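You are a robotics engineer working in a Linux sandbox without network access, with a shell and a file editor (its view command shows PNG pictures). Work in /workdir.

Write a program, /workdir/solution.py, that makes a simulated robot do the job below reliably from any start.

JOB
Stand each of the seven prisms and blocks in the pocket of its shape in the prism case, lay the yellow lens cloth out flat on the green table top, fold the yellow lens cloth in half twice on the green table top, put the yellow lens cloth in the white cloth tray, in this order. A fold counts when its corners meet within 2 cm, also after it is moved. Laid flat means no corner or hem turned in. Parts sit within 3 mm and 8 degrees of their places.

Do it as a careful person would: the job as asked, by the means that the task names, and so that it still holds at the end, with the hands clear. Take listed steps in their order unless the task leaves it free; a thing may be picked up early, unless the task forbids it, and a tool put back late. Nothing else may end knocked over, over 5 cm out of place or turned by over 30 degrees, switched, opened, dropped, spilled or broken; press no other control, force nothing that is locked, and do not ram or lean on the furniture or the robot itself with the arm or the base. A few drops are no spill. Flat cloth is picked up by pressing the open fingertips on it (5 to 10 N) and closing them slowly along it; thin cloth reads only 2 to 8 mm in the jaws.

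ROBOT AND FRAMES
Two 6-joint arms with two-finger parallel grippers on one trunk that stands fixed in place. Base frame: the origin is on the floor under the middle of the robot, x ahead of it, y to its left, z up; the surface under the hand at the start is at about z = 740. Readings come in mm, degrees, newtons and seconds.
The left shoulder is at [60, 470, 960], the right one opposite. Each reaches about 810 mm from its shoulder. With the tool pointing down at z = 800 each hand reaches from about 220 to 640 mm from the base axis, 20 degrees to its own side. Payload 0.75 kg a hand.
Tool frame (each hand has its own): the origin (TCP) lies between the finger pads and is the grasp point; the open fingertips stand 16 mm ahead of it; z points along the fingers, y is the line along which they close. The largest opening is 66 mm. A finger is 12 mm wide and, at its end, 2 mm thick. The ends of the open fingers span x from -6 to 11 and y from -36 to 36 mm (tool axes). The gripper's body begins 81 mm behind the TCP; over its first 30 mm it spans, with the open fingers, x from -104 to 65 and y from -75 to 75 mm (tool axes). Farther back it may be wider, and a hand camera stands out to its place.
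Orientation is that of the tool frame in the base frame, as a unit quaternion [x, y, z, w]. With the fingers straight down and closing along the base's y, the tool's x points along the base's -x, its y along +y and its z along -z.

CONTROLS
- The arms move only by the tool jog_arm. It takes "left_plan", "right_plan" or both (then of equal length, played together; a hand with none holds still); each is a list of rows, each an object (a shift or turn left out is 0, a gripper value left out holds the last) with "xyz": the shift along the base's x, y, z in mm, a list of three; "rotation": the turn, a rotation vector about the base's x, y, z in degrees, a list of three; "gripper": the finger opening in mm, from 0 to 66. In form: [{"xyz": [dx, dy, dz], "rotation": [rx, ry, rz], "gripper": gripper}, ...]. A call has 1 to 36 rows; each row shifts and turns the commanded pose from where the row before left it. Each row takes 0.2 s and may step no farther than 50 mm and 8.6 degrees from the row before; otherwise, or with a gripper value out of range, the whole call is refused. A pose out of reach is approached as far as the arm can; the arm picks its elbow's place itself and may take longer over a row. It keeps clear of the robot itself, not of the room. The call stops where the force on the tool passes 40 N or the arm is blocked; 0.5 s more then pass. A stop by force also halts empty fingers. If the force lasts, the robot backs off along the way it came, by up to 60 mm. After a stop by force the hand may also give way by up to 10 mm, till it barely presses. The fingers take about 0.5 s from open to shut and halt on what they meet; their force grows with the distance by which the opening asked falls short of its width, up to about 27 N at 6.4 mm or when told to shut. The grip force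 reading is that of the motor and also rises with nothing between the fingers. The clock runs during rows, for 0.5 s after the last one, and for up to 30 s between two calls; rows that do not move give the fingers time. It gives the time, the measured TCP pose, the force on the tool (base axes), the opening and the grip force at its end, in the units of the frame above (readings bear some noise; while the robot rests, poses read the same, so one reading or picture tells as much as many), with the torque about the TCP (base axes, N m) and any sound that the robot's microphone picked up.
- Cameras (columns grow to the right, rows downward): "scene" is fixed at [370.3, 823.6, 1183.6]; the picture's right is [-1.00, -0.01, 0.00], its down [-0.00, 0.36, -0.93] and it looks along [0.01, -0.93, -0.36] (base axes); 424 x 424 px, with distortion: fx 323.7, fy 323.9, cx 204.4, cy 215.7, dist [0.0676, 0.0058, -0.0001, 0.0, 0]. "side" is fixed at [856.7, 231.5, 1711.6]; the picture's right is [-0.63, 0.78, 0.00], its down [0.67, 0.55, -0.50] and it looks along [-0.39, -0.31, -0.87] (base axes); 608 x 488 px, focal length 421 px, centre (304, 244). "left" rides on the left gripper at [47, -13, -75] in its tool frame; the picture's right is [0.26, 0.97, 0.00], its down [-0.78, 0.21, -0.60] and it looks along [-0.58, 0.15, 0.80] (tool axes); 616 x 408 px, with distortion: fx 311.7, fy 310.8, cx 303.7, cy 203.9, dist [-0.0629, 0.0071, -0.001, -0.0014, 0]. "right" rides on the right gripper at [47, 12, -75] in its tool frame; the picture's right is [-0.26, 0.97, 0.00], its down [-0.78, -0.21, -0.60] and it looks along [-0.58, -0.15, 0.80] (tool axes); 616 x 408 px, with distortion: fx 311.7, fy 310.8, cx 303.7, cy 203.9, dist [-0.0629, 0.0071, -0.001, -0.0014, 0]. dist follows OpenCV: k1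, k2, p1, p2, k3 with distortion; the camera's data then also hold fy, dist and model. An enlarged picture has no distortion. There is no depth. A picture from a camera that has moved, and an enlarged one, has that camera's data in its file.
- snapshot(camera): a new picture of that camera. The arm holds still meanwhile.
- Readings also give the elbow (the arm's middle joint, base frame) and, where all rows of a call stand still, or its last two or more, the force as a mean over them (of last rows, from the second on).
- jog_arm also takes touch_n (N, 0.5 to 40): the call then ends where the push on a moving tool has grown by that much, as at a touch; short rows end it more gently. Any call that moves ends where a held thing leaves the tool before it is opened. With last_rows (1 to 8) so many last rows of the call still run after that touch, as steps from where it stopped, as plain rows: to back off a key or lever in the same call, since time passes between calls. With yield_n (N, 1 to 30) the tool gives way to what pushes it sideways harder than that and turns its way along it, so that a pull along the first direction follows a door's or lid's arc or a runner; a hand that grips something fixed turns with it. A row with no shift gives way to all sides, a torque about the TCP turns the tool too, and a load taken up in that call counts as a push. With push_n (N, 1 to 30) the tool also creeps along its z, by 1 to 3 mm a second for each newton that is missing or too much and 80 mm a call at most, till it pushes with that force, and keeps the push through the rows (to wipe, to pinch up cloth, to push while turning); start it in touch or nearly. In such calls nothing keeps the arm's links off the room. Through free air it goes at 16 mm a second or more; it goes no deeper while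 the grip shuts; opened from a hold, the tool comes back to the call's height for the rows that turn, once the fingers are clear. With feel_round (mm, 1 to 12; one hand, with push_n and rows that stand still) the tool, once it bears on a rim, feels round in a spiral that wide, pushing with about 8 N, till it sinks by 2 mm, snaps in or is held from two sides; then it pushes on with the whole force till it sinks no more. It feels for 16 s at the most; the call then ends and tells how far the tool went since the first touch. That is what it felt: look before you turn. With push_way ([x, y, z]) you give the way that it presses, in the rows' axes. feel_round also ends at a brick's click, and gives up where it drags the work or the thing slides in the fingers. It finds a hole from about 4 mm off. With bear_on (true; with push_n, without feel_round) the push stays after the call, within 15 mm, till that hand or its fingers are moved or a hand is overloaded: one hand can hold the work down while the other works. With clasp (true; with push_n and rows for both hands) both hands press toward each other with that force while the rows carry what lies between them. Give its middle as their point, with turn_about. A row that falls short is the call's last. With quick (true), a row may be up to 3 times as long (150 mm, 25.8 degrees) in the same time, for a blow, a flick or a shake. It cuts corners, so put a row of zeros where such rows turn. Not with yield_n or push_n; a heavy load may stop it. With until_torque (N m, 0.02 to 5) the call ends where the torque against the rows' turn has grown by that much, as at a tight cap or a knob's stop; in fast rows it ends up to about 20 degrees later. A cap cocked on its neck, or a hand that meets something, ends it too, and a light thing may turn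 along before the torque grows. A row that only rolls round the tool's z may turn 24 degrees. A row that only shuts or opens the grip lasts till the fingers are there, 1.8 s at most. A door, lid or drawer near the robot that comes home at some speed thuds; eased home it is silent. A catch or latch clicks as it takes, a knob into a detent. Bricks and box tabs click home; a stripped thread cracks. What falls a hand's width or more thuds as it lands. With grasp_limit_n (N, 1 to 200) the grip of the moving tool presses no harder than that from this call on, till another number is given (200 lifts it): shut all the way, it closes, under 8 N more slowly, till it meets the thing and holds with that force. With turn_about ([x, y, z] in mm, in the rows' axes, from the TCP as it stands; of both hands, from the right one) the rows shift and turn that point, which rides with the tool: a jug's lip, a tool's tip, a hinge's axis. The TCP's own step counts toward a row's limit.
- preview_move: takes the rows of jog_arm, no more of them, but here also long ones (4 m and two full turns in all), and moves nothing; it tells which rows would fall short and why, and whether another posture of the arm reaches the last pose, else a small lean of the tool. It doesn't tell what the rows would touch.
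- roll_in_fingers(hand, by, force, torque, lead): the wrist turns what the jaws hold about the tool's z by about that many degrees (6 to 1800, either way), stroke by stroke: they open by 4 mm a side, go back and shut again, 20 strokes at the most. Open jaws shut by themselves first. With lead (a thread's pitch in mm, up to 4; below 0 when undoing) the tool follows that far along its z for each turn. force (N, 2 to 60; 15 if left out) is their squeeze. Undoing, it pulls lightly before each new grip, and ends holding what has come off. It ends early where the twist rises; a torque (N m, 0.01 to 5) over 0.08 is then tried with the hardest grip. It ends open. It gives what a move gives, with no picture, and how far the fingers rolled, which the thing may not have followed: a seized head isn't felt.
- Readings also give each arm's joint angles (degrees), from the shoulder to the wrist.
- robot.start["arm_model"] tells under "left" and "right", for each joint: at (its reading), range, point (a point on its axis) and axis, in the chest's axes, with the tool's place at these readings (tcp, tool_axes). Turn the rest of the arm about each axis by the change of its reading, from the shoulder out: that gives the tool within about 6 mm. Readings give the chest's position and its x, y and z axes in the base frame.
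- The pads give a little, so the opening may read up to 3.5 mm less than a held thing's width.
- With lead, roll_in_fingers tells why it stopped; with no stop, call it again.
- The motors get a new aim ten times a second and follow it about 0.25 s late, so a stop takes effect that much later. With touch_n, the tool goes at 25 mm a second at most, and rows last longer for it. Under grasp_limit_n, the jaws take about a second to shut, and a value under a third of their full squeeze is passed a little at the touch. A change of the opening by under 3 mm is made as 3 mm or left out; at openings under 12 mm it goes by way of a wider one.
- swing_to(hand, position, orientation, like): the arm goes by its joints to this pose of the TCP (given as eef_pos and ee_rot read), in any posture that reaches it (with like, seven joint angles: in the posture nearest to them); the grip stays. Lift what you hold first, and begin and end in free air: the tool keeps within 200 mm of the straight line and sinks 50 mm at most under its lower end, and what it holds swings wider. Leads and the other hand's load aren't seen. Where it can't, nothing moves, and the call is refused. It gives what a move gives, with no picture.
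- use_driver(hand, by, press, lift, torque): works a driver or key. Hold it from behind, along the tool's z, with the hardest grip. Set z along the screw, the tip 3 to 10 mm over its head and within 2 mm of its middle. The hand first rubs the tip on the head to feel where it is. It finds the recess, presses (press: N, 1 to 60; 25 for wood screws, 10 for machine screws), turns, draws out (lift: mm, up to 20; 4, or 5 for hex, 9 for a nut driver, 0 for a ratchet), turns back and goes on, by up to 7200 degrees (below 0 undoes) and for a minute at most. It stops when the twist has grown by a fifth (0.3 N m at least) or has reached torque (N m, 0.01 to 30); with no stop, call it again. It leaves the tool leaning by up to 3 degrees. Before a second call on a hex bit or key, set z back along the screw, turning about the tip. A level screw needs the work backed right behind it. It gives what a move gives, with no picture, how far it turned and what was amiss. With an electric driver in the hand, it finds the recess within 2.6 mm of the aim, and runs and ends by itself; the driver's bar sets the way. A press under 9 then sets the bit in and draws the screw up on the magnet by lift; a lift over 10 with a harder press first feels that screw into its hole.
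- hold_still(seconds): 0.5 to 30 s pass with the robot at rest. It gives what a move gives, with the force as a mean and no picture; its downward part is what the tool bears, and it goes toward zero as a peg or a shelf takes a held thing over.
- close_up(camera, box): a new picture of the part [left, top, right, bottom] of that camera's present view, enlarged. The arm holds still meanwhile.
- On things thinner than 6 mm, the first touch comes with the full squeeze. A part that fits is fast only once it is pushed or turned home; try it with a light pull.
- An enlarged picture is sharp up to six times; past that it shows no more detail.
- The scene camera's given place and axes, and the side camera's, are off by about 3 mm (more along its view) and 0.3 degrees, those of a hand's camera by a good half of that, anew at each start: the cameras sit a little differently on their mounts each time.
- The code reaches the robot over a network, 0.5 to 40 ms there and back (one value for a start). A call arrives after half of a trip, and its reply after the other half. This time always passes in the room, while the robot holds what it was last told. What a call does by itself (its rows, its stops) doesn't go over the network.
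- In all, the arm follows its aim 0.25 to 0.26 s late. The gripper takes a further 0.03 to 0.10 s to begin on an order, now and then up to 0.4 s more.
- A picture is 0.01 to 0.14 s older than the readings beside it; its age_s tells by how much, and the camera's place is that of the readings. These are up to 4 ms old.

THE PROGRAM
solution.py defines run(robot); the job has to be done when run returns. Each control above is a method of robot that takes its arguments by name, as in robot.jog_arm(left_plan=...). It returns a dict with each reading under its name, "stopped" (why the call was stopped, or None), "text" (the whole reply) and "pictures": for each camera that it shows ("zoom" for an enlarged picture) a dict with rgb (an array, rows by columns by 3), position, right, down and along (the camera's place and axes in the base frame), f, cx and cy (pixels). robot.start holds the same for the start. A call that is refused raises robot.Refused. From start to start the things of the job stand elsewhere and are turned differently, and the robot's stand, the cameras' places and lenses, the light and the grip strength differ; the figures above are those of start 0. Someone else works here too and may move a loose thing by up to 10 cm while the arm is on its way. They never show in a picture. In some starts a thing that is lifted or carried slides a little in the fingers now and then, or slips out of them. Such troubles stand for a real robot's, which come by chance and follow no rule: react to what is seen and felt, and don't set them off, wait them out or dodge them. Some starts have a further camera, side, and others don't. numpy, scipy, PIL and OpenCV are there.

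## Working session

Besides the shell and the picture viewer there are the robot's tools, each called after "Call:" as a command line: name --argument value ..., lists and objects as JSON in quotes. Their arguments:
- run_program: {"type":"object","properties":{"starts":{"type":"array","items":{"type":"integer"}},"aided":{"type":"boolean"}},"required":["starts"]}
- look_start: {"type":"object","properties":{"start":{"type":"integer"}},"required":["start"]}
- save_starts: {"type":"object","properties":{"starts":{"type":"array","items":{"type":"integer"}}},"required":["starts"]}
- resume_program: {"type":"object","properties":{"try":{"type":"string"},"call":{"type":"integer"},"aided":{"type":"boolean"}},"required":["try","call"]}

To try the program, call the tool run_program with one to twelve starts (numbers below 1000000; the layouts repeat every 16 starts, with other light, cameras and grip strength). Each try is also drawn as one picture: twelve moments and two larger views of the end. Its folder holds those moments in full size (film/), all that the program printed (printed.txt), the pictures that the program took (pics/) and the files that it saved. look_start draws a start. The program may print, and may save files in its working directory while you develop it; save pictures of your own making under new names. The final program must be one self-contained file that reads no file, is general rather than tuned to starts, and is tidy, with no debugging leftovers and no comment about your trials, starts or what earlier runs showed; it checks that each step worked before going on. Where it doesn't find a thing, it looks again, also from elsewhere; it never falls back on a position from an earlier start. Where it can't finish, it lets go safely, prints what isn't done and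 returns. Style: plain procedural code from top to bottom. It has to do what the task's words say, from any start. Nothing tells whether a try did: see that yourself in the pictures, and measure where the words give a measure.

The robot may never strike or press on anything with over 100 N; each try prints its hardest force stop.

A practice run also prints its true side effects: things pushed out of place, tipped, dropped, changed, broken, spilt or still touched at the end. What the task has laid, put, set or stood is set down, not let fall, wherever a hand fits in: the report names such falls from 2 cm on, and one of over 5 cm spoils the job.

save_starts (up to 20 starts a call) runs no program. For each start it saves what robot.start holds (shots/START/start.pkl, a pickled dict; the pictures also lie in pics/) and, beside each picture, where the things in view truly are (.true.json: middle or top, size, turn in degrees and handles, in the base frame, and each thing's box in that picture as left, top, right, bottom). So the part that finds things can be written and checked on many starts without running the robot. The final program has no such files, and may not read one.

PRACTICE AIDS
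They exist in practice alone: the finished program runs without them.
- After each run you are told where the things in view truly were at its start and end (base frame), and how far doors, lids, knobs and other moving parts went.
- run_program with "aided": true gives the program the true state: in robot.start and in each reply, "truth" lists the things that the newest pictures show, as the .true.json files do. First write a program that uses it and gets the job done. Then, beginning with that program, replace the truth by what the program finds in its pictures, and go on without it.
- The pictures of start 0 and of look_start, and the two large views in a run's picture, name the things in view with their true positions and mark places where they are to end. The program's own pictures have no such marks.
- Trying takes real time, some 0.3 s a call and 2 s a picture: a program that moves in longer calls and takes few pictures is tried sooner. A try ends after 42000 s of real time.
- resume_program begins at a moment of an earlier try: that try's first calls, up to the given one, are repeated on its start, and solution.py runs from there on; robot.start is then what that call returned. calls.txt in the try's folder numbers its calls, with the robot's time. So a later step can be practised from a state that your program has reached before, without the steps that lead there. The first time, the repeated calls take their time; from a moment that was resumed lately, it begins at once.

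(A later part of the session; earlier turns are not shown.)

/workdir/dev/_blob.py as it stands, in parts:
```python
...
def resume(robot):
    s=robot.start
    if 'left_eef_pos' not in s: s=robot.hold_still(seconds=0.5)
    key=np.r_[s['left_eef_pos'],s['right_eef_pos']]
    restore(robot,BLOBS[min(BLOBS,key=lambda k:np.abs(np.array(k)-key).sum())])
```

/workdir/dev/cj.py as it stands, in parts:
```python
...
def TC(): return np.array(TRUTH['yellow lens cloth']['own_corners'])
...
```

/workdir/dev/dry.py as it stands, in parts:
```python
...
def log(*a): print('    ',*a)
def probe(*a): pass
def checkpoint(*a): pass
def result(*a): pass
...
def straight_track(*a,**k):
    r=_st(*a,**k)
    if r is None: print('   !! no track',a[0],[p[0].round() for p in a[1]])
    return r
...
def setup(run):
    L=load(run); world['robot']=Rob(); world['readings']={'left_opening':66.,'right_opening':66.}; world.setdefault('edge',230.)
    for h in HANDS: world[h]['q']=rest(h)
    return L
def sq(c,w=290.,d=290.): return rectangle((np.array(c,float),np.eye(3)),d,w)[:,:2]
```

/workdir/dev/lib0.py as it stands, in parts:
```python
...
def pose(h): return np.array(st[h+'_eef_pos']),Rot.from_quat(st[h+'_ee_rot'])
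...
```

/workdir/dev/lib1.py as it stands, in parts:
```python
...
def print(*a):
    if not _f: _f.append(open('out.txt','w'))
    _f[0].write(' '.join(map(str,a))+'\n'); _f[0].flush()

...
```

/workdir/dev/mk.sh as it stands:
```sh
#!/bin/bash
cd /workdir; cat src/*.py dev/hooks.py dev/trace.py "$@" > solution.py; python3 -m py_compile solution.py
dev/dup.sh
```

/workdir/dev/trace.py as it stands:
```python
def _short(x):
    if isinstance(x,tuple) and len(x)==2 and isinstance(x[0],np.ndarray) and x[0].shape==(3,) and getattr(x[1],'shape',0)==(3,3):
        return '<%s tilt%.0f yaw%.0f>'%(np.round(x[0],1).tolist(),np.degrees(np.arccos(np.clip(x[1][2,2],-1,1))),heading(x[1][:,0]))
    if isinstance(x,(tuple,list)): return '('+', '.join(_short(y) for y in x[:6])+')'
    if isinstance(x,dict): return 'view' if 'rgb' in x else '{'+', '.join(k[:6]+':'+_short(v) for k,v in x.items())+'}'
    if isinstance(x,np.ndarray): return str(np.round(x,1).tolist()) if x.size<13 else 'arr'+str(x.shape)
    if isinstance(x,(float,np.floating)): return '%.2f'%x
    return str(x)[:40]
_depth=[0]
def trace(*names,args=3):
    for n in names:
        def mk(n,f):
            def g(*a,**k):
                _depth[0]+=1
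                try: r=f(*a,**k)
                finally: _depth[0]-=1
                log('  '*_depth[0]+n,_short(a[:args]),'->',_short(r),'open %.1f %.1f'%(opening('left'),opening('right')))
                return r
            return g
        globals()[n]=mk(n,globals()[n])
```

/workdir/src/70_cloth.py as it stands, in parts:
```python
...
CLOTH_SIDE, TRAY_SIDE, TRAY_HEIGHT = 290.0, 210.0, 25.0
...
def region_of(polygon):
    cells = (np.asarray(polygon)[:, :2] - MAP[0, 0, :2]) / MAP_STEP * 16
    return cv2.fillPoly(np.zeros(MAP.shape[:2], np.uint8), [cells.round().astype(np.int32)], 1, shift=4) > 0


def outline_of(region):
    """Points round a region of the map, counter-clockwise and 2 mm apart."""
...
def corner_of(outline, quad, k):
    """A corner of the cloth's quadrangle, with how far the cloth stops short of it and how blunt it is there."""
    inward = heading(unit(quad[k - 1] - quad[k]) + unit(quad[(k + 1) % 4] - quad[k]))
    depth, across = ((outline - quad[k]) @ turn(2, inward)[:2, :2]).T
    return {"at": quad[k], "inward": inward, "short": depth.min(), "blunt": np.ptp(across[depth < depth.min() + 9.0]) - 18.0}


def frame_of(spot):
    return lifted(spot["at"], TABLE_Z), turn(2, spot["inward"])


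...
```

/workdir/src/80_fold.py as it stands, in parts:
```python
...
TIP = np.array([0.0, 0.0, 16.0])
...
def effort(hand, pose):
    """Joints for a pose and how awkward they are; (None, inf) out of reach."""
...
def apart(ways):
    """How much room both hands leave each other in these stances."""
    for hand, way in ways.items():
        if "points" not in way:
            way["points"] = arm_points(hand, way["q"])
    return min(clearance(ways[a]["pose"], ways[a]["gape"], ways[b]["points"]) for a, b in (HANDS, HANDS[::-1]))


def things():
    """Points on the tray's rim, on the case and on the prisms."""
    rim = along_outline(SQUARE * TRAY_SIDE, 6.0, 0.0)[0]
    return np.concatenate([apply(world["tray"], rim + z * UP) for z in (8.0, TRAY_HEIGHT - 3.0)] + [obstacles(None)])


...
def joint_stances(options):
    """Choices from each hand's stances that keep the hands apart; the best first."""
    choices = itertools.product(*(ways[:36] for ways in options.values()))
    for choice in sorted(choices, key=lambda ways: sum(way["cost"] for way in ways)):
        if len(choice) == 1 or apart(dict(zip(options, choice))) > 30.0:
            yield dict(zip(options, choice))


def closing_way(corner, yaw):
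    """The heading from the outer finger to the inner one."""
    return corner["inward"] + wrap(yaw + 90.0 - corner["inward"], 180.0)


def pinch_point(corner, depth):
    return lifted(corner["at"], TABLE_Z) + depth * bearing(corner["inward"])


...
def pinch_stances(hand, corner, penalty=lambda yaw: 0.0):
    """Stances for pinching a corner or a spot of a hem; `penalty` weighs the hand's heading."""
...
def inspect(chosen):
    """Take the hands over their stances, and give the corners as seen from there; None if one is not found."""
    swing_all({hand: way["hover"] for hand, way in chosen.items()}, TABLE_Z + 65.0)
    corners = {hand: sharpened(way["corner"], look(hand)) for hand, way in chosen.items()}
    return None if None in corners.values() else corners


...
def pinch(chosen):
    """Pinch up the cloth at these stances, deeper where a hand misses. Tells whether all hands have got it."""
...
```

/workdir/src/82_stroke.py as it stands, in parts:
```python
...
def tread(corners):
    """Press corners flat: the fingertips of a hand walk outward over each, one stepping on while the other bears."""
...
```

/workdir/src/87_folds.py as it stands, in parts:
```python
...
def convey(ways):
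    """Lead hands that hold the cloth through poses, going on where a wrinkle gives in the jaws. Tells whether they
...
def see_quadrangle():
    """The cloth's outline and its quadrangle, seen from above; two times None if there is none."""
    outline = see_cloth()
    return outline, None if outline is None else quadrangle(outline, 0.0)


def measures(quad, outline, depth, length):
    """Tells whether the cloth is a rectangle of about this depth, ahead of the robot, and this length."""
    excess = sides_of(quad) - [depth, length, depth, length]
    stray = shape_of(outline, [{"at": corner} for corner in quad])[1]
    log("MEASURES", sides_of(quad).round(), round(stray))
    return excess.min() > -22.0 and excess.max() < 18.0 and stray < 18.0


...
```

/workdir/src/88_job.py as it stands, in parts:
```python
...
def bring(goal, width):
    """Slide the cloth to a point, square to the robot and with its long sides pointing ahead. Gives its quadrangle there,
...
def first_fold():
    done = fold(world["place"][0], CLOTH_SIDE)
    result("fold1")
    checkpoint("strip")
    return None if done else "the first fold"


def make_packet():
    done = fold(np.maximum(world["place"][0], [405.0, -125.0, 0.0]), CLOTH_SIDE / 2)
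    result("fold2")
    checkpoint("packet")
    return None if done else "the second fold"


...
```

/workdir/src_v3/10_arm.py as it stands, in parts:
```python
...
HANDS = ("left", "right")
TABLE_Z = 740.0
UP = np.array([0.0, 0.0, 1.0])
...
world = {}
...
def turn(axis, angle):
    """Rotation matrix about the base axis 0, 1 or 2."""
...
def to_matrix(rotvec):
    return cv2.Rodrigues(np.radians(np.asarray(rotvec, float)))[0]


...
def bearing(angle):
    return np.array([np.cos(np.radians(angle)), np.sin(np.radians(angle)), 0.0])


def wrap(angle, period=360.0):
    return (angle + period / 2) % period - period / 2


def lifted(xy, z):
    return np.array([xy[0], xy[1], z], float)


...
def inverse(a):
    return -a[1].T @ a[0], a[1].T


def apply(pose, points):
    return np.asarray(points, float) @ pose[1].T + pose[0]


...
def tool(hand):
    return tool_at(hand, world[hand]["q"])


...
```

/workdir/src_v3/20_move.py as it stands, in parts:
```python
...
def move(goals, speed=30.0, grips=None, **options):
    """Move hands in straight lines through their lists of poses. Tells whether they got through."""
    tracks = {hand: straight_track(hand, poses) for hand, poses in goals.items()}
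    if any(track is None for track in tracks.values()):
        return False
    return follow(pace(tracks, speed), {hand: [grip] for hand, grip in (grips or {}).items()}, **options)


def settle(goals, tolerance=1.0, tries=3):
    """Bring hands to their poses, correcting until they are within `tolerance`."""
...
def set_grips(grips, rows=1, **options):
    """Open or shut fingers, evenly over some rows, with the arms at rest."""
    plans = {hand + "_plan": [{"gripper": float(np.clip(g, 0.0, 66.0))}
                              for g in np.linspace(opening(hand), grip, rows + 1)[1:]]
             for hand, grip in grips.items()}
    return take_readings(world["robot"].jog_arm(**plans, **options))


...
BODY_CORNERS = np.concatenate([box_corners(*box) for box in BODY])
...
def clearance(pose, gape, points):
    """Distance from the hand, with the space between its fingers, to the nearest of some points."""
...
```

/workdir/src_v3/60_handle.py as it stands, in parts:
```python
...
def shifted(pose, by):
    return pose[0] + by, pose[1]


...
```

```bash
cd /workdir && cat > dev/n3.py <<'EOF'
OPT=dict(way='far',tilt=45,land=6.0,flat=0.85)
def arch(way, pose, target, tilt, upright):
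    """Poses that carry a pinched corner over in an arch and set it on another corner. On the way the hand tilts
    outward, over that corner, and takes back `upright` of its lean."""
    corner = way["corner"]
    off, first = closing_way(corner, way["yaw"]) - corner["inward"], way.get("touch", pinch_point(corner, 25.0))
    last = apply(frame_of(target), apply(inverse(frame_of(corner)), first) * [1, -1, 1])
    spin, poses = wrap(target["inward"] - corner["inward"] + 180.0) - 2 * off, []
    for t in np.linspace(0.1, 1.0, 10):
        x, z, _ = bearing(180.0 * t)
        point = first + (1.0 - x) / 2 * (last - first) + (OPT['flat']/2 * z * np.linalg.norm(last - first) + OPT['land']) * UP
        R = to_matrix(t * tilt * bearing(target["inward"] - off - 90.0)) @ turn(2, t * spin) @ pose[1] @ turn(1, t * upright)
        poses.append((point + 6.0 * abs(R[2, 0]) * UP - R @ TIP, R))
    return poses


def folding_stances(hand, corner, target):
    """Stances on a corner from which a hand can set it on another one, each with the stance in which it lands."""
    found, points = [], things()
    for way in pinch_stances(hand, corner, lambda yaw: 0.5 * abs(closing_way(corner, yaw) - corner["inward"]))[:12]:
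        for tilt, share in sorted(itertools.product((45, 30, 15, 0), (0.0, 0.5, 1.0)), key=lambda o: 0.6 * abs(o[1] * way["lean"]) - o[0]):
            if tilt>OPT['tilt']: continue
            poses = arch(way, way["pose"], target, tilt, share * way["lean"])
            free = apply(poses[-1], BODY_CORNERS).min(axis=0) - [190.0, -np.inf, TABLE_Z + 14.0]
            if free[2] > 0 and clearance(poses[-1], 24.0, points) > 8.0:
                track = straight_track(hand, poses + [shifted(poses[-1], 20.0 * UP - 35.0 * poses[-1][1][:, 2])], way["q"], 1)
                if track is not None:
                    cost = way["cost"] + 0.3 * (0.6 * abs(share * way["lean"]) - tilt) + min(effort(hand, poses[-1])[1], 60.0)
                    found.append(dict(way, cost=cost, turn=(tilt, share * way["lean"]), end={"q": track[-2], "pose": poses[-1], "gape": 24.0}))
                    break
    return sorted(found, key=lambda way: way["cost"])


def rel(tag,pairs):
    T=TC(); s=''
    for h,(i,j,t) in pairs.items():
        s+=' |%s'%h[0]
        for a in i:
            d=turn(2,-t['inward'])@(T[a]-lifted(t['at'],741)); s+=' %d:%+d %+d z%d'%(a,*d.round())
        s+=' on'
        for a in j:
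            d=turn(2,-t['inward'])@(T[a]-lifted(t['at'],741)); s+=' %d:%+d %+d z%d'%(a,*d.round())
    log('  REL',tag,s)


def fold_over(outline, quad):
    corners = [dict(corner_of(outline, quad, k), angle=90.0) for k in range(4)]
    far, near = dict(zip(HANDS, corners[0::3])), dict(zip(HANDS, corners[1:3]))
    sources, targets = (far, near) if OPT['way']=='far' else (near, far)
    options = {hand: folding_stances(hand, sources[hand], targets[hand]) for hand in HANDS}
    chosen = next((ways for ways in joint_stances(options) if apart({hand: way["end"] for hand, way in ways.items()}) > 15.0), None)
    log(' fold',chosen and {h[0]:(round(w['yaw']),w['lean'],w['turn'],round(w['cost']),w['end']['q'].round().tolist(),round(apply(w['end']['pose'],BODY_CORNERS)[:,0].min())) for h,w in chosen.items()},{h:len(o) for h,o in options.items()})
    if chosen is None:
        return False
    if not TRUTH: return chosen
    T=TC(); near_=lambda c:[k for k in range(4) if np.linalg.norm(T[k,:2]-c['at'])<50]
    over = next(joint_stances({hand: pinch_stances(hand, targets[hand]) for hand in HANDS}), None)
    rel('quad',{h:([],near_(targets[h]),targets[h]) for h in HANDS})
    targets = (over and inspect(over)) or targets
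    P={h:(near_(sources[h]),near_(targets[h]),targets[h]) for h in HANDS}
    rel('seen',{h:([],P[h][1],P[h][2]) for h in HANDS})
    if not pinch(chosen):
        return False
    ways = {hand: arch(way, tool(hand), targets[hand], *way["turn"]) for hand, way in chosen.items()}
    for part,tag in ((slice(0,2),'lifted'),(slice(2,6),'top'),(slice(6,10),None)):
        if not convey({hand: poses[part] for hand, poses in ways.items()}):
            return False
        if tag: probe(tag,HANDS)
    settle({hand: poses[-1] for hand, poses in ways.items()}, 1.5, 2)
    probe('landed',HANDS); rel('landed',P)
    set_grips({hand: 16.0 for hand in HANDS}, 3)
    move({hand: [shifted(tool(hand), z * UP - out * bearing(targets[hand]["inward"])) for out, z in ((14, 5), (30, 8), (36, 45))] for hand in HANDS}, 6.0)
    probe('let go',HANDS); rel('let go',P)
    tread(targets)
    rel('trod',P)
    world["cloth"] = lifted(0.5 * quad.mean(axis=0) + 0.25 * sum(corner["at"] for corner in targets.values()), TABLE_Z)
    return True


def fold(goal, width):
    quad = bring(goal, width)
    result("brought"); checkpoint("brought%d" % width)
    if quad is None: return False
    outline, quad = see_quadrangle()
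    if not fold_over(outline, quad): return False
    outline, quad = see_quadrangle()
    return outline is not None and measures(quad, outline, CLOTH_SIDE / 2, width)
EOF
cat > /tmp/t.py <<'EOF'
exec(open('/workdir/dev/dry.py').read()); TRUTH={}
exec(open('/workdir/dev/n3.py').read())
import time
for run in ('097_start32','097_start35','097_start46','097_start34'):
    setup(run); TRUTH={}; print(run,world['place'][0])
    for w in ('far','near'):
      OPT['way']=w
      for c,wd in ((world['place'][0],290.),(np.maximum(world["place"][0], [405.0, -125.0, 0.0]),145.)):
        q=sq(c,wd); o=outline_of(region_of(q)); t=time.time(); print(w,wd,end=''); fold_over(o,q)
EOF
python3 /tmp/t.py
```

```text
097_start32 [ 390. -185.  740.]
far 290.0   !! no track right [array([ 508., -315.,  796.]), array([ 490., -316.,  827.]), array([ 463., -317.,  851.]), array([ 428., -318.,  866.]), array([ 389., -318.,  871.]), array([ 350., -318.,  866.]), array([ 315., -319.,  850.]), array([ 288., -318.,  826.]), array([ 270., -318.,  796.]), array([ 264., -318.,  762.]), array([ 268., -330.,  815.])]
   !! no track right [array([ 508., -315.,  796.]), array([ 490., -316.,  827.]), array([ 463., -317.,  851.]), array([ 428., -317.,  866.]), array([ 389., -317.,  871.]), array([ 350., -317.,  866.]), array([ 315., -317.,  850.]), array([ 287., -317.,  826.]), array([ 269., -317.,  796.]), array([ 262., -317.,  762.]), array([ 262., -327.,  816.])]
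      fold {'l': (-45, 40, (15, 0.0), 53, [56.0, 48.0, 85.0, 64.0, 41.0, -131.0], 204), 'r': (45, 15, (0, 0.0), 26, [26.0, 17.0, 138.0, 26.0, 33.0, -130.0], 186)} {'left': 5, 'right': 6}
far 145.0   !! no track right [array([ 523., -183.,  797.]), array([ 505., -185.,  827.]), array([ 477., -186.,  851.]), array([ 442., -187.,  866.]), array([ 403., -187.,  871.]), array([ 364., -188.,  865.]), array([ 329., -188.,  850.]), array([ 301., -188.,  825.]), array([ 284., -189.,  795.]), array([ 277., -189.,  761.]), array([ 277., -208.,  810.])]
   !! no track right [array([ 522., -183.,  796.]), array([ 505., -184.,  827.]), array([ 477., -186.,  851.]), array([ 442., -187.,  866.]), array([ 404., -188.,  871.]), array([ 366., -188.,  866.]), array([ 331., -189.,  850.]), array([ 303., -189.,  825.]), array([ 286., -189.,  795.]), array([ 280., -188.,  761.]), array([ 284., -207.,  810.])]
      fold {'l': (-60, 47, (15, 23.5), 101, [64.0, 46.0, 83.0, 27.0, 27.0, -79.0], 191), 'r': (-135, 0, (0, 0.0), 27, [53.0, 26.0, 118.0, -1.0, 36.0, 101.0], 200)} {'left': 1, 'right': 12}
near 290.0   !! no track left [array([274., -51., 796.]), array([291., -50., 826.]), array([319., -50., 850.]), array([354., -49., 865.]), array([393., -49., 871.]), array([432., -49., 865.]), array([467., -49., 850.]), array([495., -49., 825.]), array([513., -49., 795.]), array([520., -49., 761.]), array([525., -31., 810.])]
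   !! no track left [array([272., -54., 797.]), array([290., -53., 827.]), array([318., -52., 851.]), array([353., -51., 866.]), array([392., -50., 871.]), array([431., -50., 865.]), array([466., -49., 850.]), array([494., -49., 825.]), array([511., -49., 795.]), array([518., -49., 761.]), array([518., -30., 810.])]
   !! no track left [array([272., -54., 796.]), array([290., -53., 827.]), array([318., -52., 851.]), array([353., -52., 866.]), array([392., -51., 871.]), array([431., -51., 866.]), array([467., -50., 850.]), array([495., -50., 825.]), array([513., -50., 795.]), array([519., -50., 760.]), array([524., -32., 810.])]
   !! no track left [array([272., -54., 796.]), array([290., -54., 827.]), array([318., -53., 851.]), array([353., -52., 866.]), array([392., -52., 871.]), array([431., -52., 866.]), array([467., -52., 850.]), array([496., -51., 825.]), array([514., -51., 794.]), array([521., -51., 760.]), array([530., -36., 810.])]
   !! no track left [array([272., -55., 796.]), array([290., -54., 827.]), array([317., -53., 851.]), array([352., -52., 866.]), array([391., -52., 871.]), array([430., -52., 866.]), array([465., -51., 850.]), array([492., -52., 826.]), array([510., -52., 796.]), array([516., -52., 762.]), array([512., -40., 815.])]
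   !! no track left [array([272., -55., 796.]), array([290., -54., 827.]), array([317., -53., 851.]), array([352., -53., 866.]), array([391., -53., 871.]), array([430., -53., 866.]), array([465., -53., 850.]), array([493., -53., 826.]), array([511., -53., 796.]), array([518., -53., 762.]), array([518., -43., 816.])]
   !! no track left [array([272., -55., 796.]), array([289., -54., 827.]), array([317., -54., 851.]), array([352., -54., 866.]), array([391., -54., 871.]), array([430., -54., 866.]), array([466., -54., 850.]), array([494., -54., 826.]), array([513., -54., 795.]), array([519., -54., 761.]), array([524., -46., 815.])]
   !! no track left [array([272., -55., 796.]), array([289., -54., 827.]), array([317., -54., 851.]), array([352., -54., 866.]), array([390., -54., 871.]), array([428., -54., 866.]), array([463., -54., 851.]), array([491., -54., 827.]), array([508., -55., 796.]), array([514., -56., 763.]), array([506., -51., 817.])]
   !! no track left [array([272., -55., 796.]), array([289., -55., 827.]), array([317., -54., 850.]), array([351., -54., 866.]), array([390., -55., 871.]), array([429., -55., 866.]), array([464., -55., 850.]), array([492., -56., 826.]), array([509., -56., 796.]), array([516., -57., 763.]), array([512., -54., 817.])]
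   !! no track left [array([272., -55., 796.]), array([289., -55., 827.]), array([316., -55., 850.]), array([351., -55., 866.]), array([390., -56., 871.]), array([429., -56., 865.]), array([464., -57., 850.]), array([493., -57., 826.]), array([511., -57., 796.]), array([517., -58., 762.]), array([517., -58., 817.])]
   !! no track left [array([272., -54., 797.]), array([290., -53., 827.]), array([318., -52., 851.]), array([354., -51., 866.]), array([393., -51., 871.]), array([432., -50., 865.]), array([467., -50., 850.]), array([495., -50., 825.]), array([514., -49., 795.]), array([520., -49., 761.]), array([525., -31., 810.])]
   !! no track left [array([272., -54., 797.]), array([290., -53., 827.]), array([318., -53., 851.]), array([353., -52., 866.]), array([393., -52., 871.]), array([432., -51., 865.]), array([468., -51., 850.]), array([496., -51., 825.]), array([515., -51., 795.]), array([521., -51., 760.]), array([530., -35., 810.])]
   !! no track left [array([272., -54., 796.]), array([290., -54., 827.]), array([318., -53., 851.]), array([353., -53., 866.]), array([393., -53., 871.]), array([433., -53., 865.]), array([468., -52., 850.]), array([497., -52., 825.]), array([516., -52., 794.]), array([523., -52., 760.]), array([535., -40., 810.])]
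   !! no track left [array([272., -54., 796.]), array([289., -53., 827.]), array([317., -53., 851.]), array([352., -52., 866.]), array([391., -52., 871.]), array([430., -52., 866.]), array([466., -52., 850.]), array([493., -52., 826.]), array([511., -52., 796.]), array([517., -52., 762.]), array([517., -39., 815.])]
   !! no track left [array([272., -54., 796.]), array([289., -54., 827.]), array([317., -53., 851.]), array([352., -53., 866.]), array([391., -53., 871.]), array([431., -53., 866.]), array([466., -53., 850.]), array([494., -53., 826.]), array([512., -53., 796.]), array([519., -53., 762.]), array([522., -44., 816.])]
   !! no track left [array([271., -54., 796.]), array([289., -54., 827.]), array([317., -54., 851.]), array([352., -54., 866.]), array([391., -54., 871.]), array([431., -54., 866.]), array([466., -54., 850.]), array([495., -55., 826.]), array([513., -55., 795.]), array([520., -55., 761.]), array([527., -48., 815.])]
   !! no track left [array([271., -54., 796.]), array([289., -54., 827.]), array([316., -54., 851.]), array([351., -54., 866.]), array([390., -54., 871.]), array([429., -54., 866.]), array([464., -54., 851.]), array([491., -54., 827.]), array([509., -54., 796.]), array([514., -55., 763.]), array([508., -48., 817.])]
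   !! no track left [array([271., -54., 796.]), array([289., -54., 827.]), array([316., -54., 850.]), array([351., -54., 866.]), array([390., -55., 871.]), array([429., -55., 866.]), array([464., -55., 850.]), array([492., -55., 826.]), array([510., -56., 796.]), array([516., -56., 763.]), array([513., -53., 817.])]
   !! no track left [array([271., -55., 796.]), array([289., -55., 827.]), array([316., -55., 850.]), array([351., -55., 866.]), array([390., -56., 871.]), array([429., -56., 865.]), array([464., -56., 850.]), array([493., -57., 826.]), array([511., -57., 796.]), array([517., -58., 762.]), array([517., -58., 817.])]
   !! no track left [array([274., -51., 796.]), array([291., -50., 826.]), array([319., -50., 850.]), array([354., -49., 865.]), array([393., -49., 871.]), array([432., -49., 865.]), array([467., -49., 850.]), array([495., -49., 825.]), array([513., -49., 795.]), array([520., -49., 761.]), array([525., -31., 810.])]
   !! no track left [array([274., -51., 796.]), array([291., -50., 826.]), array([318., -49., 850.]), array([353., -49., 865.]), array([391., -48., 871.]), array([430., -48., 865.]), array([464., -48., 850.]), array([491., -49., 826.]), array([509., -49., 796.]), array([514., -49., 762.]), array([507., -32., 812.])]
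   !! no track left [array([274., -51., 796.]), array([291., -51., 826.]), array([319., -51., 850.]), array([354., -51., 866.]), array([393., -51., 871.]), array([432., -51., 865.]), array([468., -51., 850.]), array([497., -52., 825.]), array([516., -52., 794.]), array([523., -52., 760.]), array([535., -40., 810.])]
   !! no track left [array([274., -51., 796.]), array([291., -51., 826.]), array([318., -50., 850.]), array([353., -50., 866.]), array([391., -50., 871.]), array([430., -50., 866.]), array([465., -51., 850.]), array([493., -51., 826.]), array([511., -51., 796.]), array([517., -52., 762.]), array([517., -39., 815.])]
   !! no track left [array([274., -51., 796.]), array([291., -51., 826.]), array([318., -50., 850.]), array([352., -50., 866.]), array([390., -50., 871.]), array([428., -50., 866.]), array([462., -50., 850.]), array([489., -51., 826.]), array([506., -51., 796.]), array([512., -52., 763.]), array([499., -40., 813.])]
   !! no track left [array([273., -52., 796.]), array([290., -51., 827.]), array([318., -51., 851.]), array([353., -52., 866.]), array([391., -52., 871.]), array([431., -53., 866.]), array([466., -53., 850.]), array([495., -54., 826.]), array([513., -54., 795.]), array([520., -55., 761.]), array([527., -48., 815.])]
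   !! no track left [array([273., -52., 796.]), array([290., -51., 827.]), array([317., -51., 851.]), array([352., -51., 866.]), array([390., -52., 871.]), array([428., -52., 866.]), array([463., -53., 851.]), array([491., -53., 827.]), array([508., -54., 796.]), array([514., -55., 763.]), array([508., -48., 817.])]
   !! no track left [array([273., -52., 796.]), array([290., -52., 827.]), array([317., -52., 851.]), array([351., -53., 866.]), array([390., -54., 871.]), array([429., -54., 866.]), array([464., -55., 850.]), array([492., -56., 826.]), array([511., -57., 796.]), array([517., -58., 762.]), array([517., -58., 817.])]
   !! no track left [array([272., -54., 797.]), array([290., -53., 827.]), array([318., -52., 851.]), array([353., -51., 866.]), array([392., -50., 871.]), array([431., -50., 865.]), array([466., -49., 850.]), array([494., -49., 825.]), array([511., -49., 795.]), array([518., -49., 761.]), array([518., -30., 810.])]
   !! no track left [array([272., -54., 796.]), array([290., -53., 827.]), array([318., -52., 851.]), array([353., -52., 866.]), array([392., -51., 871.]), array([431., -51., 866.]), array([467., -50., 850.]), array([495., -50., 825.]), array([513., -50., 795.]), array([519., -50., 760.]), array([524., -32., 810.])]
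   !! no track left [array([272., -54., 796.]), array([290., -54., 827.]), array([318., -53., 851.]), array([353., -52., 866.]), array([392., -52., 871.]), array([431., -52., 866.]), array([467., -52., 850.]), array([496., -51., 825.]), array([514., -51., 794.]), array([521., -51., 760.]), array([530., -36., 810.])]
   !! no track left [array([272., -55., 796.]), array([290., -54., 827.]), array([317., -53., 851.]), array([352., -52., 866.]), array([391., -52., 871.]), array([430., -52., 866.]), array([465., -51., 850.]), array([492., -52., 826.]), array([510., -52., 796.]), array([516., -52., 762.]), array([512., -40., 815.])]
   !! no track left [array([272., -55., 796.]), array([290., -54., 827.]), array([317., -53., 851.]), array([352., -53., 866.]), array([391., -53., 871.]), array([430., -53., 866.]), array([465., -53., 850.]), array([493., -53., 826.]), array([511., -53., 796.]), array([518., -53., 762.]), array([518., -43., 816.])]
   !! no track left [array([272., -55., 796.]), array([289., -54., 827.]), array([317., -54., 851.]), array([352., -54., 866.]), array([391., -54., 871.]), array([430., -54., 866.]), array([466., -54., 850.]), array([494., -54., 826.]), array([513., -54., 795.]), array([519., -54., 761.]), array([524., -46., 815.])]
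   !! no track left [array([272., -55., 796.]), array([289., -54., 827.]), array([317., -54., 851.]), array([352., -54., 866.]), array([390., -54., 871.]), array([428., -54., 866.]), array([463., -54., 851.]), array([491., -54., 827.]), array([508., -55., 796.]), array([514., -56., 763.]), array([506., -51., 817.])]
   !! no track left [array([272., -55., 796.]), array([289., -55., 827.]), array([317., -54., 850.]), array([351., -54., 866.]), array([390., -55., 871.]), array([429., -55., 866.]), array([464., -55., 850.]), array([492., -56., 826.]), array([509., -56., 796.]), array([516., -57., 763.]), array([512., -54., 817.])]
   !! no track left [array([272., -55., 796.]), array([289., -55., 827.]), array([316., -55., 850.]), array([351., -55., 866.]), array([390., -56., 871.]), array([429., -56., 865.]), array([464., -57., 850.]), array([493., -57., 826.]), array([511., -57., 796.]), array([517., -58., 762.]), array([517., -58., 817.])]
   !! no track left [array([269., -57., 796.]), array([287., -56., 826.]), array([316., -55., 850.]), array([352., -54., 866.]), array([391., -54., 871.]), array([431., -53., 866.]), array([466., -52., 850.]), array([495., -51., 825.]), array([513., -51., 794.]), array([519., -50., 760.]), array([524., -33., 810.])]
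   !! no track left [array([269., -57., 796.]), array([287., -56., 826.]), array([316., -55., 850.]), array([352., -54., 866.]), array([391., -54., 871.]), array([431., -53., 866.]), array([466., -52., 850.]), array([495., -51., 825.]), array([513., -51., 794.]), array([519., -50., 760.]), array([524., -33., 810.])]
   !! no track left [array([269., -57., 796.]), array([287., -56., 826.]), array([316., -55., 850.]), array([352., -54., 866.]), array([391., -54., 871.]), array([431., -53., 866.]), array([466., -52., 850.]), array([495., -51., 825.]), array([513., -51., 794.]), array([519., -50., 760.]), array([524., -33., 810.])]
   !! no track left [array([269., -57., 796.]), array([287., -57., 826.]), array([315., -56., 850.]), array([351., -56., 865.]), array([391., -56., 871.]), array([430., -55., 866.]), array([466., -55., 850.]), array([494., -54., 826.]), array([512., -54., 795.]), array([518., -54., 761.]), array([521., -45., 815.])]
   !! no track left [array([269., -57., 796.]), array([287., -57., 826.]), array([315., -56., 850.]), array([351., -56., 865.]), array([391., -56., 871.]), array([430., -55., 866.]), array([466., -55., 850.]), array([494., -54., 826.]), array([512., -54., 795.]), array([518., -54., 761.]), array([521., -45., 815.])]
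   !! no track left [array([269., -57., 796.]), array([287., -57., 826.]), array([315., -56., 850.]), array([351., -56., 865.]), array([391., -56., 871.]), array([430., -55., 866.]), array([466., -55., 850.]), array([494., -54., 826.]), array([512., -54., 795.]), array([518., -54., 761.]), array([521., -45., 815.])]
< truncated lines 50-938 >
...8., -70., 826.]), array([526., -70., 795.]), array([532., -70., 762.]), array([532., -70., 817.])]
   !! no track left [array([290., -62., 795.]), array([307., -61., 826.]), array([334., -60., 849.]), array([369., -60., 865.]), array([407., -60., 870.]), array([446., -60., 865.]), array([481., -60., 849.]), array([509., -60., 825.]), array([527., -61., 795.]), array([534., -61., 761.]), array([537., -41., 809.])]
   !! no track left [array([284., -69., 796.]), array([303., -69., 826.]), array([331., -68., 850.]), array([367., -67., 866.]), array([407., -67., 871.]), array([447., -66., 866.]), array([483., -65., 850.]), array([511., -65., 825.]), array([530., -64., 794.]), array([536., -63., 760.]), array([545., -48., 810.])]
   !! no track left [array([284., -69., 796.]), array([303., -69., 826.]), array([331., -68., 850.]), array([367., -67., 866.]), array([407., -67., 871.]), array([447., -66., 866.]), array([483., -65., 850.]), array([511., -65., 825.]), array([530., -64., 794.]), array([536., -63., 760.]), array([545., -48., 810.])]
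   !! no track left [array([284., -69., 796.]), array([303., -69., 826.]), array([331., -68., 850.]), array([367., -67., 866.]), array([407., -67., 871.]), array([447., -66., 866.]), array([483., -65., 850.]), array([511., -65., 825.]), array([530., -64., 794.]), array([536., -63., 760.]), array([545., -48., 810.])]
   !! no track left [array([284., -70., 796.]), array([302., -69., 826.]), array([331., -69., 850.]), array([366., -69., 865.]), array([406., -68., 871.]), array([446., -68., 865.]), array([481., -68., 850.]), array([510., -67., 826.]), array([528., -67., 795.]), array([534., -67., 761.]), array([539., -59., 815.])]
   !! no track left [array([284., -70., 796.]), array([302., -69., 826.]), array([331., -69., 850.]), array([366., -69., 865.]), array([406., -68., 871.]), array([446., -68., 865.]), array([481., -68., 850.]), array([510., -67., 826.]), array([528., -67., 795.]), array([534., -67., 761.]), array([539., -59., 815.])]
   !! no track left [array([284., -70., 796.]), array([302., -69., 826.]), array([331., -69., 850.]), array([366., -69., 865.]), array([406., -68., 871.]), array([446., -68., 865.]), array([481., -68., 850.]), array([510., -67., 826.]), array([528., -67., 795.]), array([534., -67., 761.]), array([539., -59., 815.])]
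   !! no track left [array([284., -70., 795.]), array([302., -70., 826.]), array([330., -70., 850.]), array([366., -70., 865.]), array([405., -70., 870.]), array([444., -70., 865.]), array([480., -70., 850.]), array([508., -70., 826.]), array([526., -70., 795.]), array([532., -70., 762.]), array([532., -70., 817.])]
   !! no track left [array([284., -70., 795.]), array([302., -70., 826.]), array([330., -70., 850.]), array([366., -70., 865.]), array([405., -70., 870.]), array([444., -70., 865.]), array([480., -70., 850.]), array([508., -70., 826.]), array([526., -70., 795.]), array([532., -70., 762.]), array([532., -70., 817.])]
   !! no track left [array([284., -70., 795.]), array([302., -70., 826.]), array([330., -70., 850.]), array([366., -70., 865.]), array([405., -70., 870.]), array([444., -70., 865.]), array([480., -70., 850.]), array([508., -70., 826.]), array([526., -70., 795.]), array([532., -70., 762.]), array([532., -70., 817.])]
   !! no track left [array([289., -63., 796.]), array([307., -62., 826.]), array([334., -61., 850.]), array([369., -60., 865.]), array([407., -60., 870.]), array([446., -59., 864.]), array([481., -59., 849.]), array([508., -59., 825.]), array([526., -59., 794.]), array([532., -60., 761.]), array([530., -37., 807.])]
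   !! no track left [array([289., -63., 796.]), array([306., -63., 826.]), array([334., -62., 850.]), array([369., -62., 865.]), array([408., -61., 871.]), array([447., -61., 865.]), array([482., -61., 850.]), array([510., -61., 825.]), array([528., -62., 795.]), array([535., -62., 761.]), array([540., -43., 810.])]
   !! no track left [array([289., -63., 796.]), array([306., -63., 826.]), array([333., -62., 850.]), array([368., -61., 865.]), array([406., -61., 871.]), array([445., -61., 865.]), array([479., -61., 850.]), array([506., -61., 826.]), array([524., -61., 796.]), array([529., -62., 762.]), array([522., -44., 812.])]
   !! no track left [array([289., -64., 796.]), array([306., -63., 826.]), array([334., -63., 850.]), array([369., -63., 866.]), array([408., -63., 871.]), array([447., -64., 865.]), array([483., -64., 850.]), array([512., -64., 825.]), array([531., -64., 794.]), array([538., -65., 760.]), array([550., -52., 810.])]
   !! no track left [array([289., -64., 796.]), array([306., -63., 826.]), array([333., -63., 850.]), array([368., -63., 866.]), array([406., -63., 871.]), array([445., -63., 866.]), array([480., -63., 850.]), array([508., -64., 826.]), array([526., -64., 796.]), array([532., -64., 762.]), array([532., -52., 815.])]
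   !! no track left [array([289., -64., 796.]), array([306., -63., 826.]), array([333., -63., 850.]), array([367., -62., 866.]), array([405., -62., 871.]), array([443., -62., 866.]), array([477., -63., 850.]), array([504., -63., 826.]), array([521., -64., 796.]), array([527., -65., 763.]), array([514., -52., 813.])]
   !! no track left [array([288., -64., 796.]), array([305., -64., 827.]), array([333., -64., 851.]), array([368., -64., 866.]), array([406., -65., 871.]), array([446., -65., 866.]), array([481., -66., 850.]), array([510., -66., 826.]), array([528., -67., 795.]), array([535., -67., 761.]), array([542., -61., 815.])]
   !! no track left [array([288., -64., 796.]), array([305., -64., 827.]), array([332., -64., 851.]), array([367., -64., 866.]), array([405., -64., 871.]), array([443., -65., 866.]), array([478., -65., 851.]), array([506., -66., 827.]), array([523., -67., 796.]), array([529., -67., 763.]), array([523., -61., 817.])]
   !! no track left [array([288., -64., 796.]), array([305., -64., 827.]), array([332., -65., 851.]), array([366., -65., 866.]), array([405., -66., 871.]), array([444., -67., 866.]), array([479., -68., 850.]), array([507., -69., 826.]), array([526., -70., 796.]), array([532., -70., 762.]), array([532., -70., 817.])]
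   !! no track left [array([288., -63., 796.]), array([306., -62., 826.]), array([334., -61., 850.]), array([369., -61., 865.]), array([408., -60., 870.]), array([447., -60., 865.]), array([482., -60., 849.]), array([510., -60., 825.]), array([528., -60., 794.]), array([534., -60., 761.]), array([539., -37., 807.])]
   !! no track left [array([288., -63., 796.]), array([306., -63., 826.]), array([334., -63., 850.]), array([370., -63., 865.]), array([410., -63., 870.]), array([450., -63., 864.]), array([486., -64., 848.]), array([516., -64., 824.]), array([535., -64., 792.]), array([542., -65., 757.]), array([564., -52., 802.])]
   !! no track left [array([288., -63., 796.]), array([306., -63., 826.]), array([334., -62., 850.]), array([369., -62., 865.]), array([408., -62., 871.]), array([448., -62., 865.]), array([483., -62., 850.]), array([512., -62., 825.]), array([530., -63., 795.]), array([537., -63., 761.]), array([547., -46., 810.])]
   !! no track left [array([287., -63., 796.]), array([305., -62., 826.]), array([333., -62., 850.]), array([368., -62., 866.]), array([407., -61., 871.]), array([445., -61., 865.]), array([480., -61., 850.]), array([508., -61., 826.]), array([526., -61., 796.]), array([531., -61., 762.]), array([529., -42., 812.])]
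   !! no track left [array([288., -63., 796.]), array([305., -63., 826.]), array([333., -63., 850.]), array([369., -64., 866.]), array([408., -64., 871.]), array([448., -64., 865.]), array([484., -65., 850.]), array([513., -65., 825.]), array([532., -66., 794.]), array([539., -66., 760.]), array([554., -57., 810.])]
   !! no track left [array([287., -63., 796.]), array([305., -63., 826.]), array([333., -63., 850.]), array([368., -63., 866.]), array([407., -63., 871.]), array([446., -63., 866.]), array([481., -64., 850.]), array([509., -64., 826.]), array([527., -64., 796.]), array([534., -65., 762.]), array([537., -52., 815.])]
   !! no track left [array([287., -63., 796.]), array([304., -63., 826.]), array([332., -62., 850.]), array([366., -62., 866.]), array([405., -62., 871.]), array([444., -62., 866.]), array([478., -62., 850.]), array([506., -63., 826.]), array([523., -63., 796.]), array([528., -63., 763.]), array([520., -48., 813.])]
   !! no track left [array([287., -63., 796.]), array([305., -64., 827.]), array([332., -64., 851.]), array([368., -64., 866.]), array([407., -65., 871.]), array([446., -66., 866.]), array([482., -66., 850.]), array([510., -67., 826.]), array([529., -68., 795.]), array([536., -68., 761.]), array([544., -64., 815.])]
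   !! no track left [array([287., -63., 796.]), array([304., -63., 827.]), array([332., -63., 851.]), array([366., -64., 866.]), array([405., -64., 871.]), array([444., -64., 866.]), array([479., -65., 851.]), array([506., -65., 827.]), array([524., -66., 796.]), array([530., -67., 763.]), array([526., -59., 817.])]
   !! no track left [array([287., -64., 796.]), array([304., -64., 827.]), array([331., -65., 851.]), array([366., -65., 866.]), array([405., -66., 871.]), array([444., -67., 866.]), array([479., -68., 850.]), array([507., -69., 826.]), array([526., -69., 796.]), array([532., -70., 762.]), array([532., -70., 817.])]
   !! no track left [array([290., -64., 796.]), array([307., -62., 826.]), array([334., -61., 850.]), array([369., -60., 865.]), array([407., -59., 870.]), array([445., -59., 864.]), array([479., -59., 849.]), array([506., -59., 825.]), array([523., -60., 794.]), array([529., -60., 761.]), array([521., -38., 807.])]
   !! no track left [array([290., -64., 796.]), array([307., -63., 826.]), array([334., -62., 850.]), array([368., -61., 865.]), array([407., -61., 871.]), array([445., -61., 865.]), array([480., -61., 850.]), array([508., -61., 825.]), array([526., -61., 795.]), array([533., -61., 761.]), array([533., -42., 810.])]
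   !! no track left [array([290., -65., 796.]), array([307., -63., 826.]), array([334., -62., 850.]), array([368., -61., 865.]), array([406., -61., 871.]), array([444., -61., 865.]), array([478., -61., 850.]), array([505., -61., 826.]), array([522., -62., 796.]), array([527., -63., 762.]), array([516., -48., 812.])]
   !! no track left [array([290., -65., 796.]), array([307., -64., 826.]), array([334., -63., 850.]), array([368., -63., 866.]), array([407., -63., 871.]), array([446., -63., 866.]), array([482., -63., 850.]), array([510., -63., 825.]), array([529., -63., 794.]), array([536., -63., 760.]), array([545., -48., 810.])]
   !! no track left [array([290., -65., 796.]), array([307., -64., 826.]), array([334., -63., 850.]), array([368., -63., 866.]), array([406., -62., 871.]), array([444., -63., 866.]), array([479., -63., 850.]), array([507., -63., 826.]), array([524., -64., 796.]), array([531., -65., 762.]), array([527., -53., 815.])]
   !! no track left [array([290., -65., 796.]), array([307., -64., 826.]), array([333., -63., 850.]), array([367., -62., 866.]), array([405., -62., 871.]), array([443., -62., 866.]), array([477., -63., 850.]), array([503., -64., 826.]), array([520., -65., 796.]), array([525., -66., 763.]), array([510., -57., 813.])]
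   !! no track left [array([289., -65., 796.]), array([306., -64., 827.]), array([333., -64., 851.]), array([367., -64., 866.]), array([406., -64., 871.]), array([445., -65., 866.]), array([480., -65., 850.]), array([509., -66., 826.]), array([527., -66., 796.]), array([534., -67., 761.]), array([539., -59., 815.])]
   !! no track left [array([290., -65., 796.]), array([306., -64., 827.]), array([333., -64., 851.]), array([367., -64., 866.]), array([405., -64., 871.]), array([443., -65., 866.]), array([478., -65., 851.]), array([505., -66., 827.]), array([523., -67., 796.]), array([529., -68., 763.]), array([521., -64., 817.])]
   !! no track left [array([289., -65., 796.]), array([306., -65., 827.]), array([332., -65., 851.]), array([367., -65., 866.]), array([405., -66., 871.]), array([444., -67., 866.]), array([479., -68., 850.]), array([507., -69., 826.]), array([525., -70., 796.]), array([532., -70., 762.]), array([532., -70., 817.])]
   !! no track left [array([291., -61., 795.]), array([308., -60., 825.]), array([335., -59., 849.]), array([369., -59., 864.]), array([407., -59., 869.]), array([446., -59., 864.]), array([481., -59., 849.]), array([508., -60., 825.]), array([527., -60., 794.]), array([533., -60., 761.]), array([534., -39., 809.])]
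   !! no track right [array([ 287., -184.,  797.]), array([ 305., -185.,  827.]), array([ 334., -186.,  850.]), array([ 370., -186.,  866.]), array([ 409., -187.,  871.]), array([ 449., -188.,  865.]), array([ 485., -188.,  849.]), array([ 513., -189.,  824.]), array([ 532., -189.,  793.]), array([ 539., -189.,  758.]), array([ 553., -210.,  802.])]
   !! no track right [array([ 287., -184.,  797.]), array([ 305., -184.,  827.]), array([ 334., -185.,  851.]), array([ 369., -186.,  866.]), array([ 409., -186.,  871.]), array([ 449., -187.,  865.]), array([ 485., -187.,  849.]), array([ 514., -187.,  824.]), array([ 533., -187.,  792.]), array([ 540., -188.,  757.]), array([ 558., -205.,  802.])]
   !! no track right [array([ 287., -184.,  797.]), array([ 305., -185.,  827.]), array([ 334., -186.,  850.]), array([ 370., -186.,  866.]), array([ 409., -187.,  871.]), array([ 449., -188.,  865.]), array([ 485., -188.,  849.]), array([ 513., -189.,  824.]), array([ 532., -189.,  793.]), array([ 539., -189.,  758.]), array([ 553., -210.,  802.])]
   !! no track right [array([ 287., -184.,  797.]), array([ 305., -184.,  827.]), array([ 334., -185.,  851.]), array([ 369., -186.,  866.]), array([ 409., -186.,  871.]), array([ 449., -187.,  865.]), array([ 485., -187.,  849.]), array([ 514., -187.,  824.]), array([ 533., -187.,  792.]), array([ 540., -188.,  757.]), array([ 558., -205.,  802.])]
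   !! no track right [array([ 287., -184.,  796.]), array([ 305., -185.,  827.]), array([ 334., -185.,  850.]), array([ 370., -186.,  865.]), array([ 410., -186.,  870.]), array([ 450., -186.,  864.]), array([ 486., -187.,  848.]), array([ 515., -187.,  824.]), array([ 534., -187.,  792.]), array([ 541., -187.,  758.]), array([ 560., -203.,  802.])]
   !! no track right [array([ 286., -184.,  796.]), array([ 305., -184.,  827.]), array([ 334., -184.,  850.]), array([ 370., -185.,  865.]), array([ 410., -185.,  870.]), array([ 450., -185.,  864.]), array([ 487., -185.,  848.]), array([ 516., -185.,  823.]), array([ 535., -185.,  792.]), array([ 542., -185.,  757.]), array([ 564., -198.,  802.])]
      fold {'l': (-135, 40, (15, 0.0), 38, [45.0, 67.0, 46.0, 25.0, 30.0, -6.0], 393), 'r': (135, 15, (30, 0.0), 10, [20.0, 55.0, 66.0, 36.0, 64.0, -41.0], 475)} {'left': 2, 'right': 12}
```

```bash
cd /workdir && sed -i "s/    if r is None: print('   !! no track',a\[0\],\[p\[0\].round() for p in a\[1\]\])/    if r is None and len(a)<3: print('   !! no track',a[0],a[1][-1][0].round())/" dev/dry.py && python3 /tmp/t.py | sed -E "s/\.0\b//g; s/'//g; s/, /,/g; s/ +/ /g" | cut -c1-200 | head -24
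```

```text
097_start32 [ 390. -185. 740.]
far 290 fold {l: (-45,40,(15,0),53,[56,48,85,64,41,-131],204),r: (45,15,(0,0),26,[26,17,138,26,33,-130],186)} {left: 5,right: 6}
far 145 fold {l: (-60,47,(15,23.5),101,[64,46,83,27,27,-79],191),r: (-135,0,(0,0),27,[53,26,118,-1,36,101],200)} {left: 1,right: 12}
near 290 fold {l: (-150,30,(30,0),32,[43,64,51,38,30,-3],406),r: (-45,-30,(30,-0),14,[2,44,95,55,52,107],403)} {left: 3,right: 12}
near 145 fold {l: (-135,40,(15,0),43,[45,67,45,26,27,-11],393),r: (135,15,(30,0),9,[19,55,66,37,63,-38],475)} {left: 1,right: 12}
097_start35 [420. 0. 740.]
far 290 fold {l: (-45,15,(15,0),26,[50,27,120,38,21,-124],191),r: (45,15,(15,0),26,[48,27,119,42,22,-122],191)} {left: 12,right: 12}
far 145 fold {l: (-60,40,(15,0),63,[47,37,113,81,33,-152],225),r: (45,30,(15,0),33,[47,36,105,59,35,-136],215)} {left: 12,right: 12}
near 290 fold {l: (-135,15,(30,0),9,[25,63,51,34,66,-31],490),r: (135,15,(30,0),8,[23,62,50,39,67,-30],490)} {left: 11,right: 11}
near 145 fold {l: (-135,30,(30,0),9,[31,60,60,48,45,-37],468),r: (150,15,(30,0),15,[30,63,48,38,56,-10],480)} {left: 7,right: 7}
097_start46 [ 420. -110. 740.]
far 290 fold {l: (-60,30,(15,0),46,[53,36,105,63,25,-129],214),r: (60,0,(0,0),20,[45,22,125,-1,33,-74],209)} {left: 12,right: 12}
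far 145 fold {l: (-60,47,(15,0),72,[52,48,91,82,38,-144],232),r: (60,0,(0,0),29,[53,29,112,-1,39,-66],209)} {left: 3,right: 12}
near 290 fold {l: (-135,30,(30,0),17,[32,64,51,48,47,-35],468),r: (135,15,(30,0),13,[13,55,67,36,66,-44],490)} {left: 2,right: 12}
near 145 fold {l: (-135,40,(15,0),42,[43,67,46,28,29,-19],408),r: (135,15,(30,0),6,[21,59,57,36,66,-36],490)} {left: 1,right: 12}
097_start34 [ 390. -150. 740.]
far 290 fold {l: (-45,30,(15,0),22,[57,42,94,53,35,-118],185),r: (45,15,(0,0),23,[33,19,135,26,33,-127],186)} {left: 11,right: 6}
far 145 fold {l: (-30,47,(30,23.5),74,[59,46,87,58,30,-139],176),r: (45,0,(0,0),7,[54,26,118,-2,37,-82],177)} {left: 3,right: 12}
near 290 fold {l: (-135,30,(30,0),12,[38,64,51,46,45,-22],438),r: (-45,-30,(30,-0),14,[7,44,95,56,51,107],403)} {left: 5,right: 12}
near 145 fold {l: (-135,40,(15,0),38,[45,67,46,25,30,-6],393),r: (135,15,(30,0),10,[20,55,66,36,64,-41],475)} {left: 2,right: 12}
```

```bash
cd /workdir && cat > dev/e77.py <<'EOF'
def main(robot):
    resume(robot); OPT['way']='near'; world['place']=(np.array([400.,-40,740]),np.eye(3)); r=first_fold() or make_packet(); log('FAILED',r)
EOF
dev/mk.sh dev/_blob.py dev/n3.py dev/cj.py dev/e77.py
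```

```text
(no output)
```

Call:
resume_program --try "097_start35" --call 193 --aided true

```text
start 35: the program ran to its end; ended at 524 s after 116 calls; force stops 0; side effects: optics tray was pushed out of place; picture: runs/099_start35/film.png
truly, at the start (base frame, mm): prism case middle [593.0, 361.0, 749.0], turned 171.0 degrees; triangular prism middle [308.0, 332.0, 761.0], turned -164.0 degrees; half round block middle [307.0, 475.0, 761.0], turned -98.0 degrees; right angle prism middle [384.0, 513.0, 761.0], turned -52.0 degrees; oblong block middle [303.0, 395.0, 761.0], turned -10.0 degrees; round rod lens middle [385.0, 339.0, 761.0], turned 2.0 degrees; splitter cube middle [365.0, 428.0, 761.0], turned -70.0 degrees; trapezoid prism middle [410.0, 398.0, 757.0], turned -96.0 degrees; yellow lens cloth middle [576.0, -271.0, 758.0], its own corners [[520.0, -188.0, 741.0], [578.0, -225.0, 741.0], [642.0, -384.0, 741.0], [526.0, -318.0, 741.0]], 24% lying open; green table top top [635.0, 350.0, 740.0], turned -90.0 degrees; white cloth tray inside top [384.0, -163.0, 743.0], turned -104.0 degrees; white cloth tray middle [384.0, -163.0, 752.0], turned -104.0 degrees; black pad middle [335.0, 400.0, 743.0], turned -90.0 degrees
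truly, at the end (base frame, mm): prism case middle [593.0, 361.0, 749.0], turned 171.0 degrees; triangular prism middle [308.0, 332.0, 761.0], turned -164.0 degrees; half round block middle [307.0, 475.0, 761.0], turned -98.0 degrees; right angle prism middle [384.0, 513.0, 761.0], turned -52.0 degrees; oblong block middle [303.0, 395.0, 761.0], turned -10.0 degrees; round rod lens middle [385.0, 339.0, 761.0], turned 2.0 degrees; splitter cube middle [365.0, 428.0, 761.0], turned -70.0 degrees; trapezoid prism middle [410.0, 398.0, 757.0], turned -96.0 degrees; yellow lens cloth middle [495.0, -41.0, 744.0], its own corners [[569.0, 22.0, 752.0], [568.0, 32.0, 743.0], [566.0, 33.0, 741.0], [469.0, -4.0, 748.0]], 27% lying open; green table top top [635.0, 350.0, 740.0], turned -90.0 degrees; white cloth tray inside top [363.0, -423.0, 743.0], turned -105.0 degrees
```

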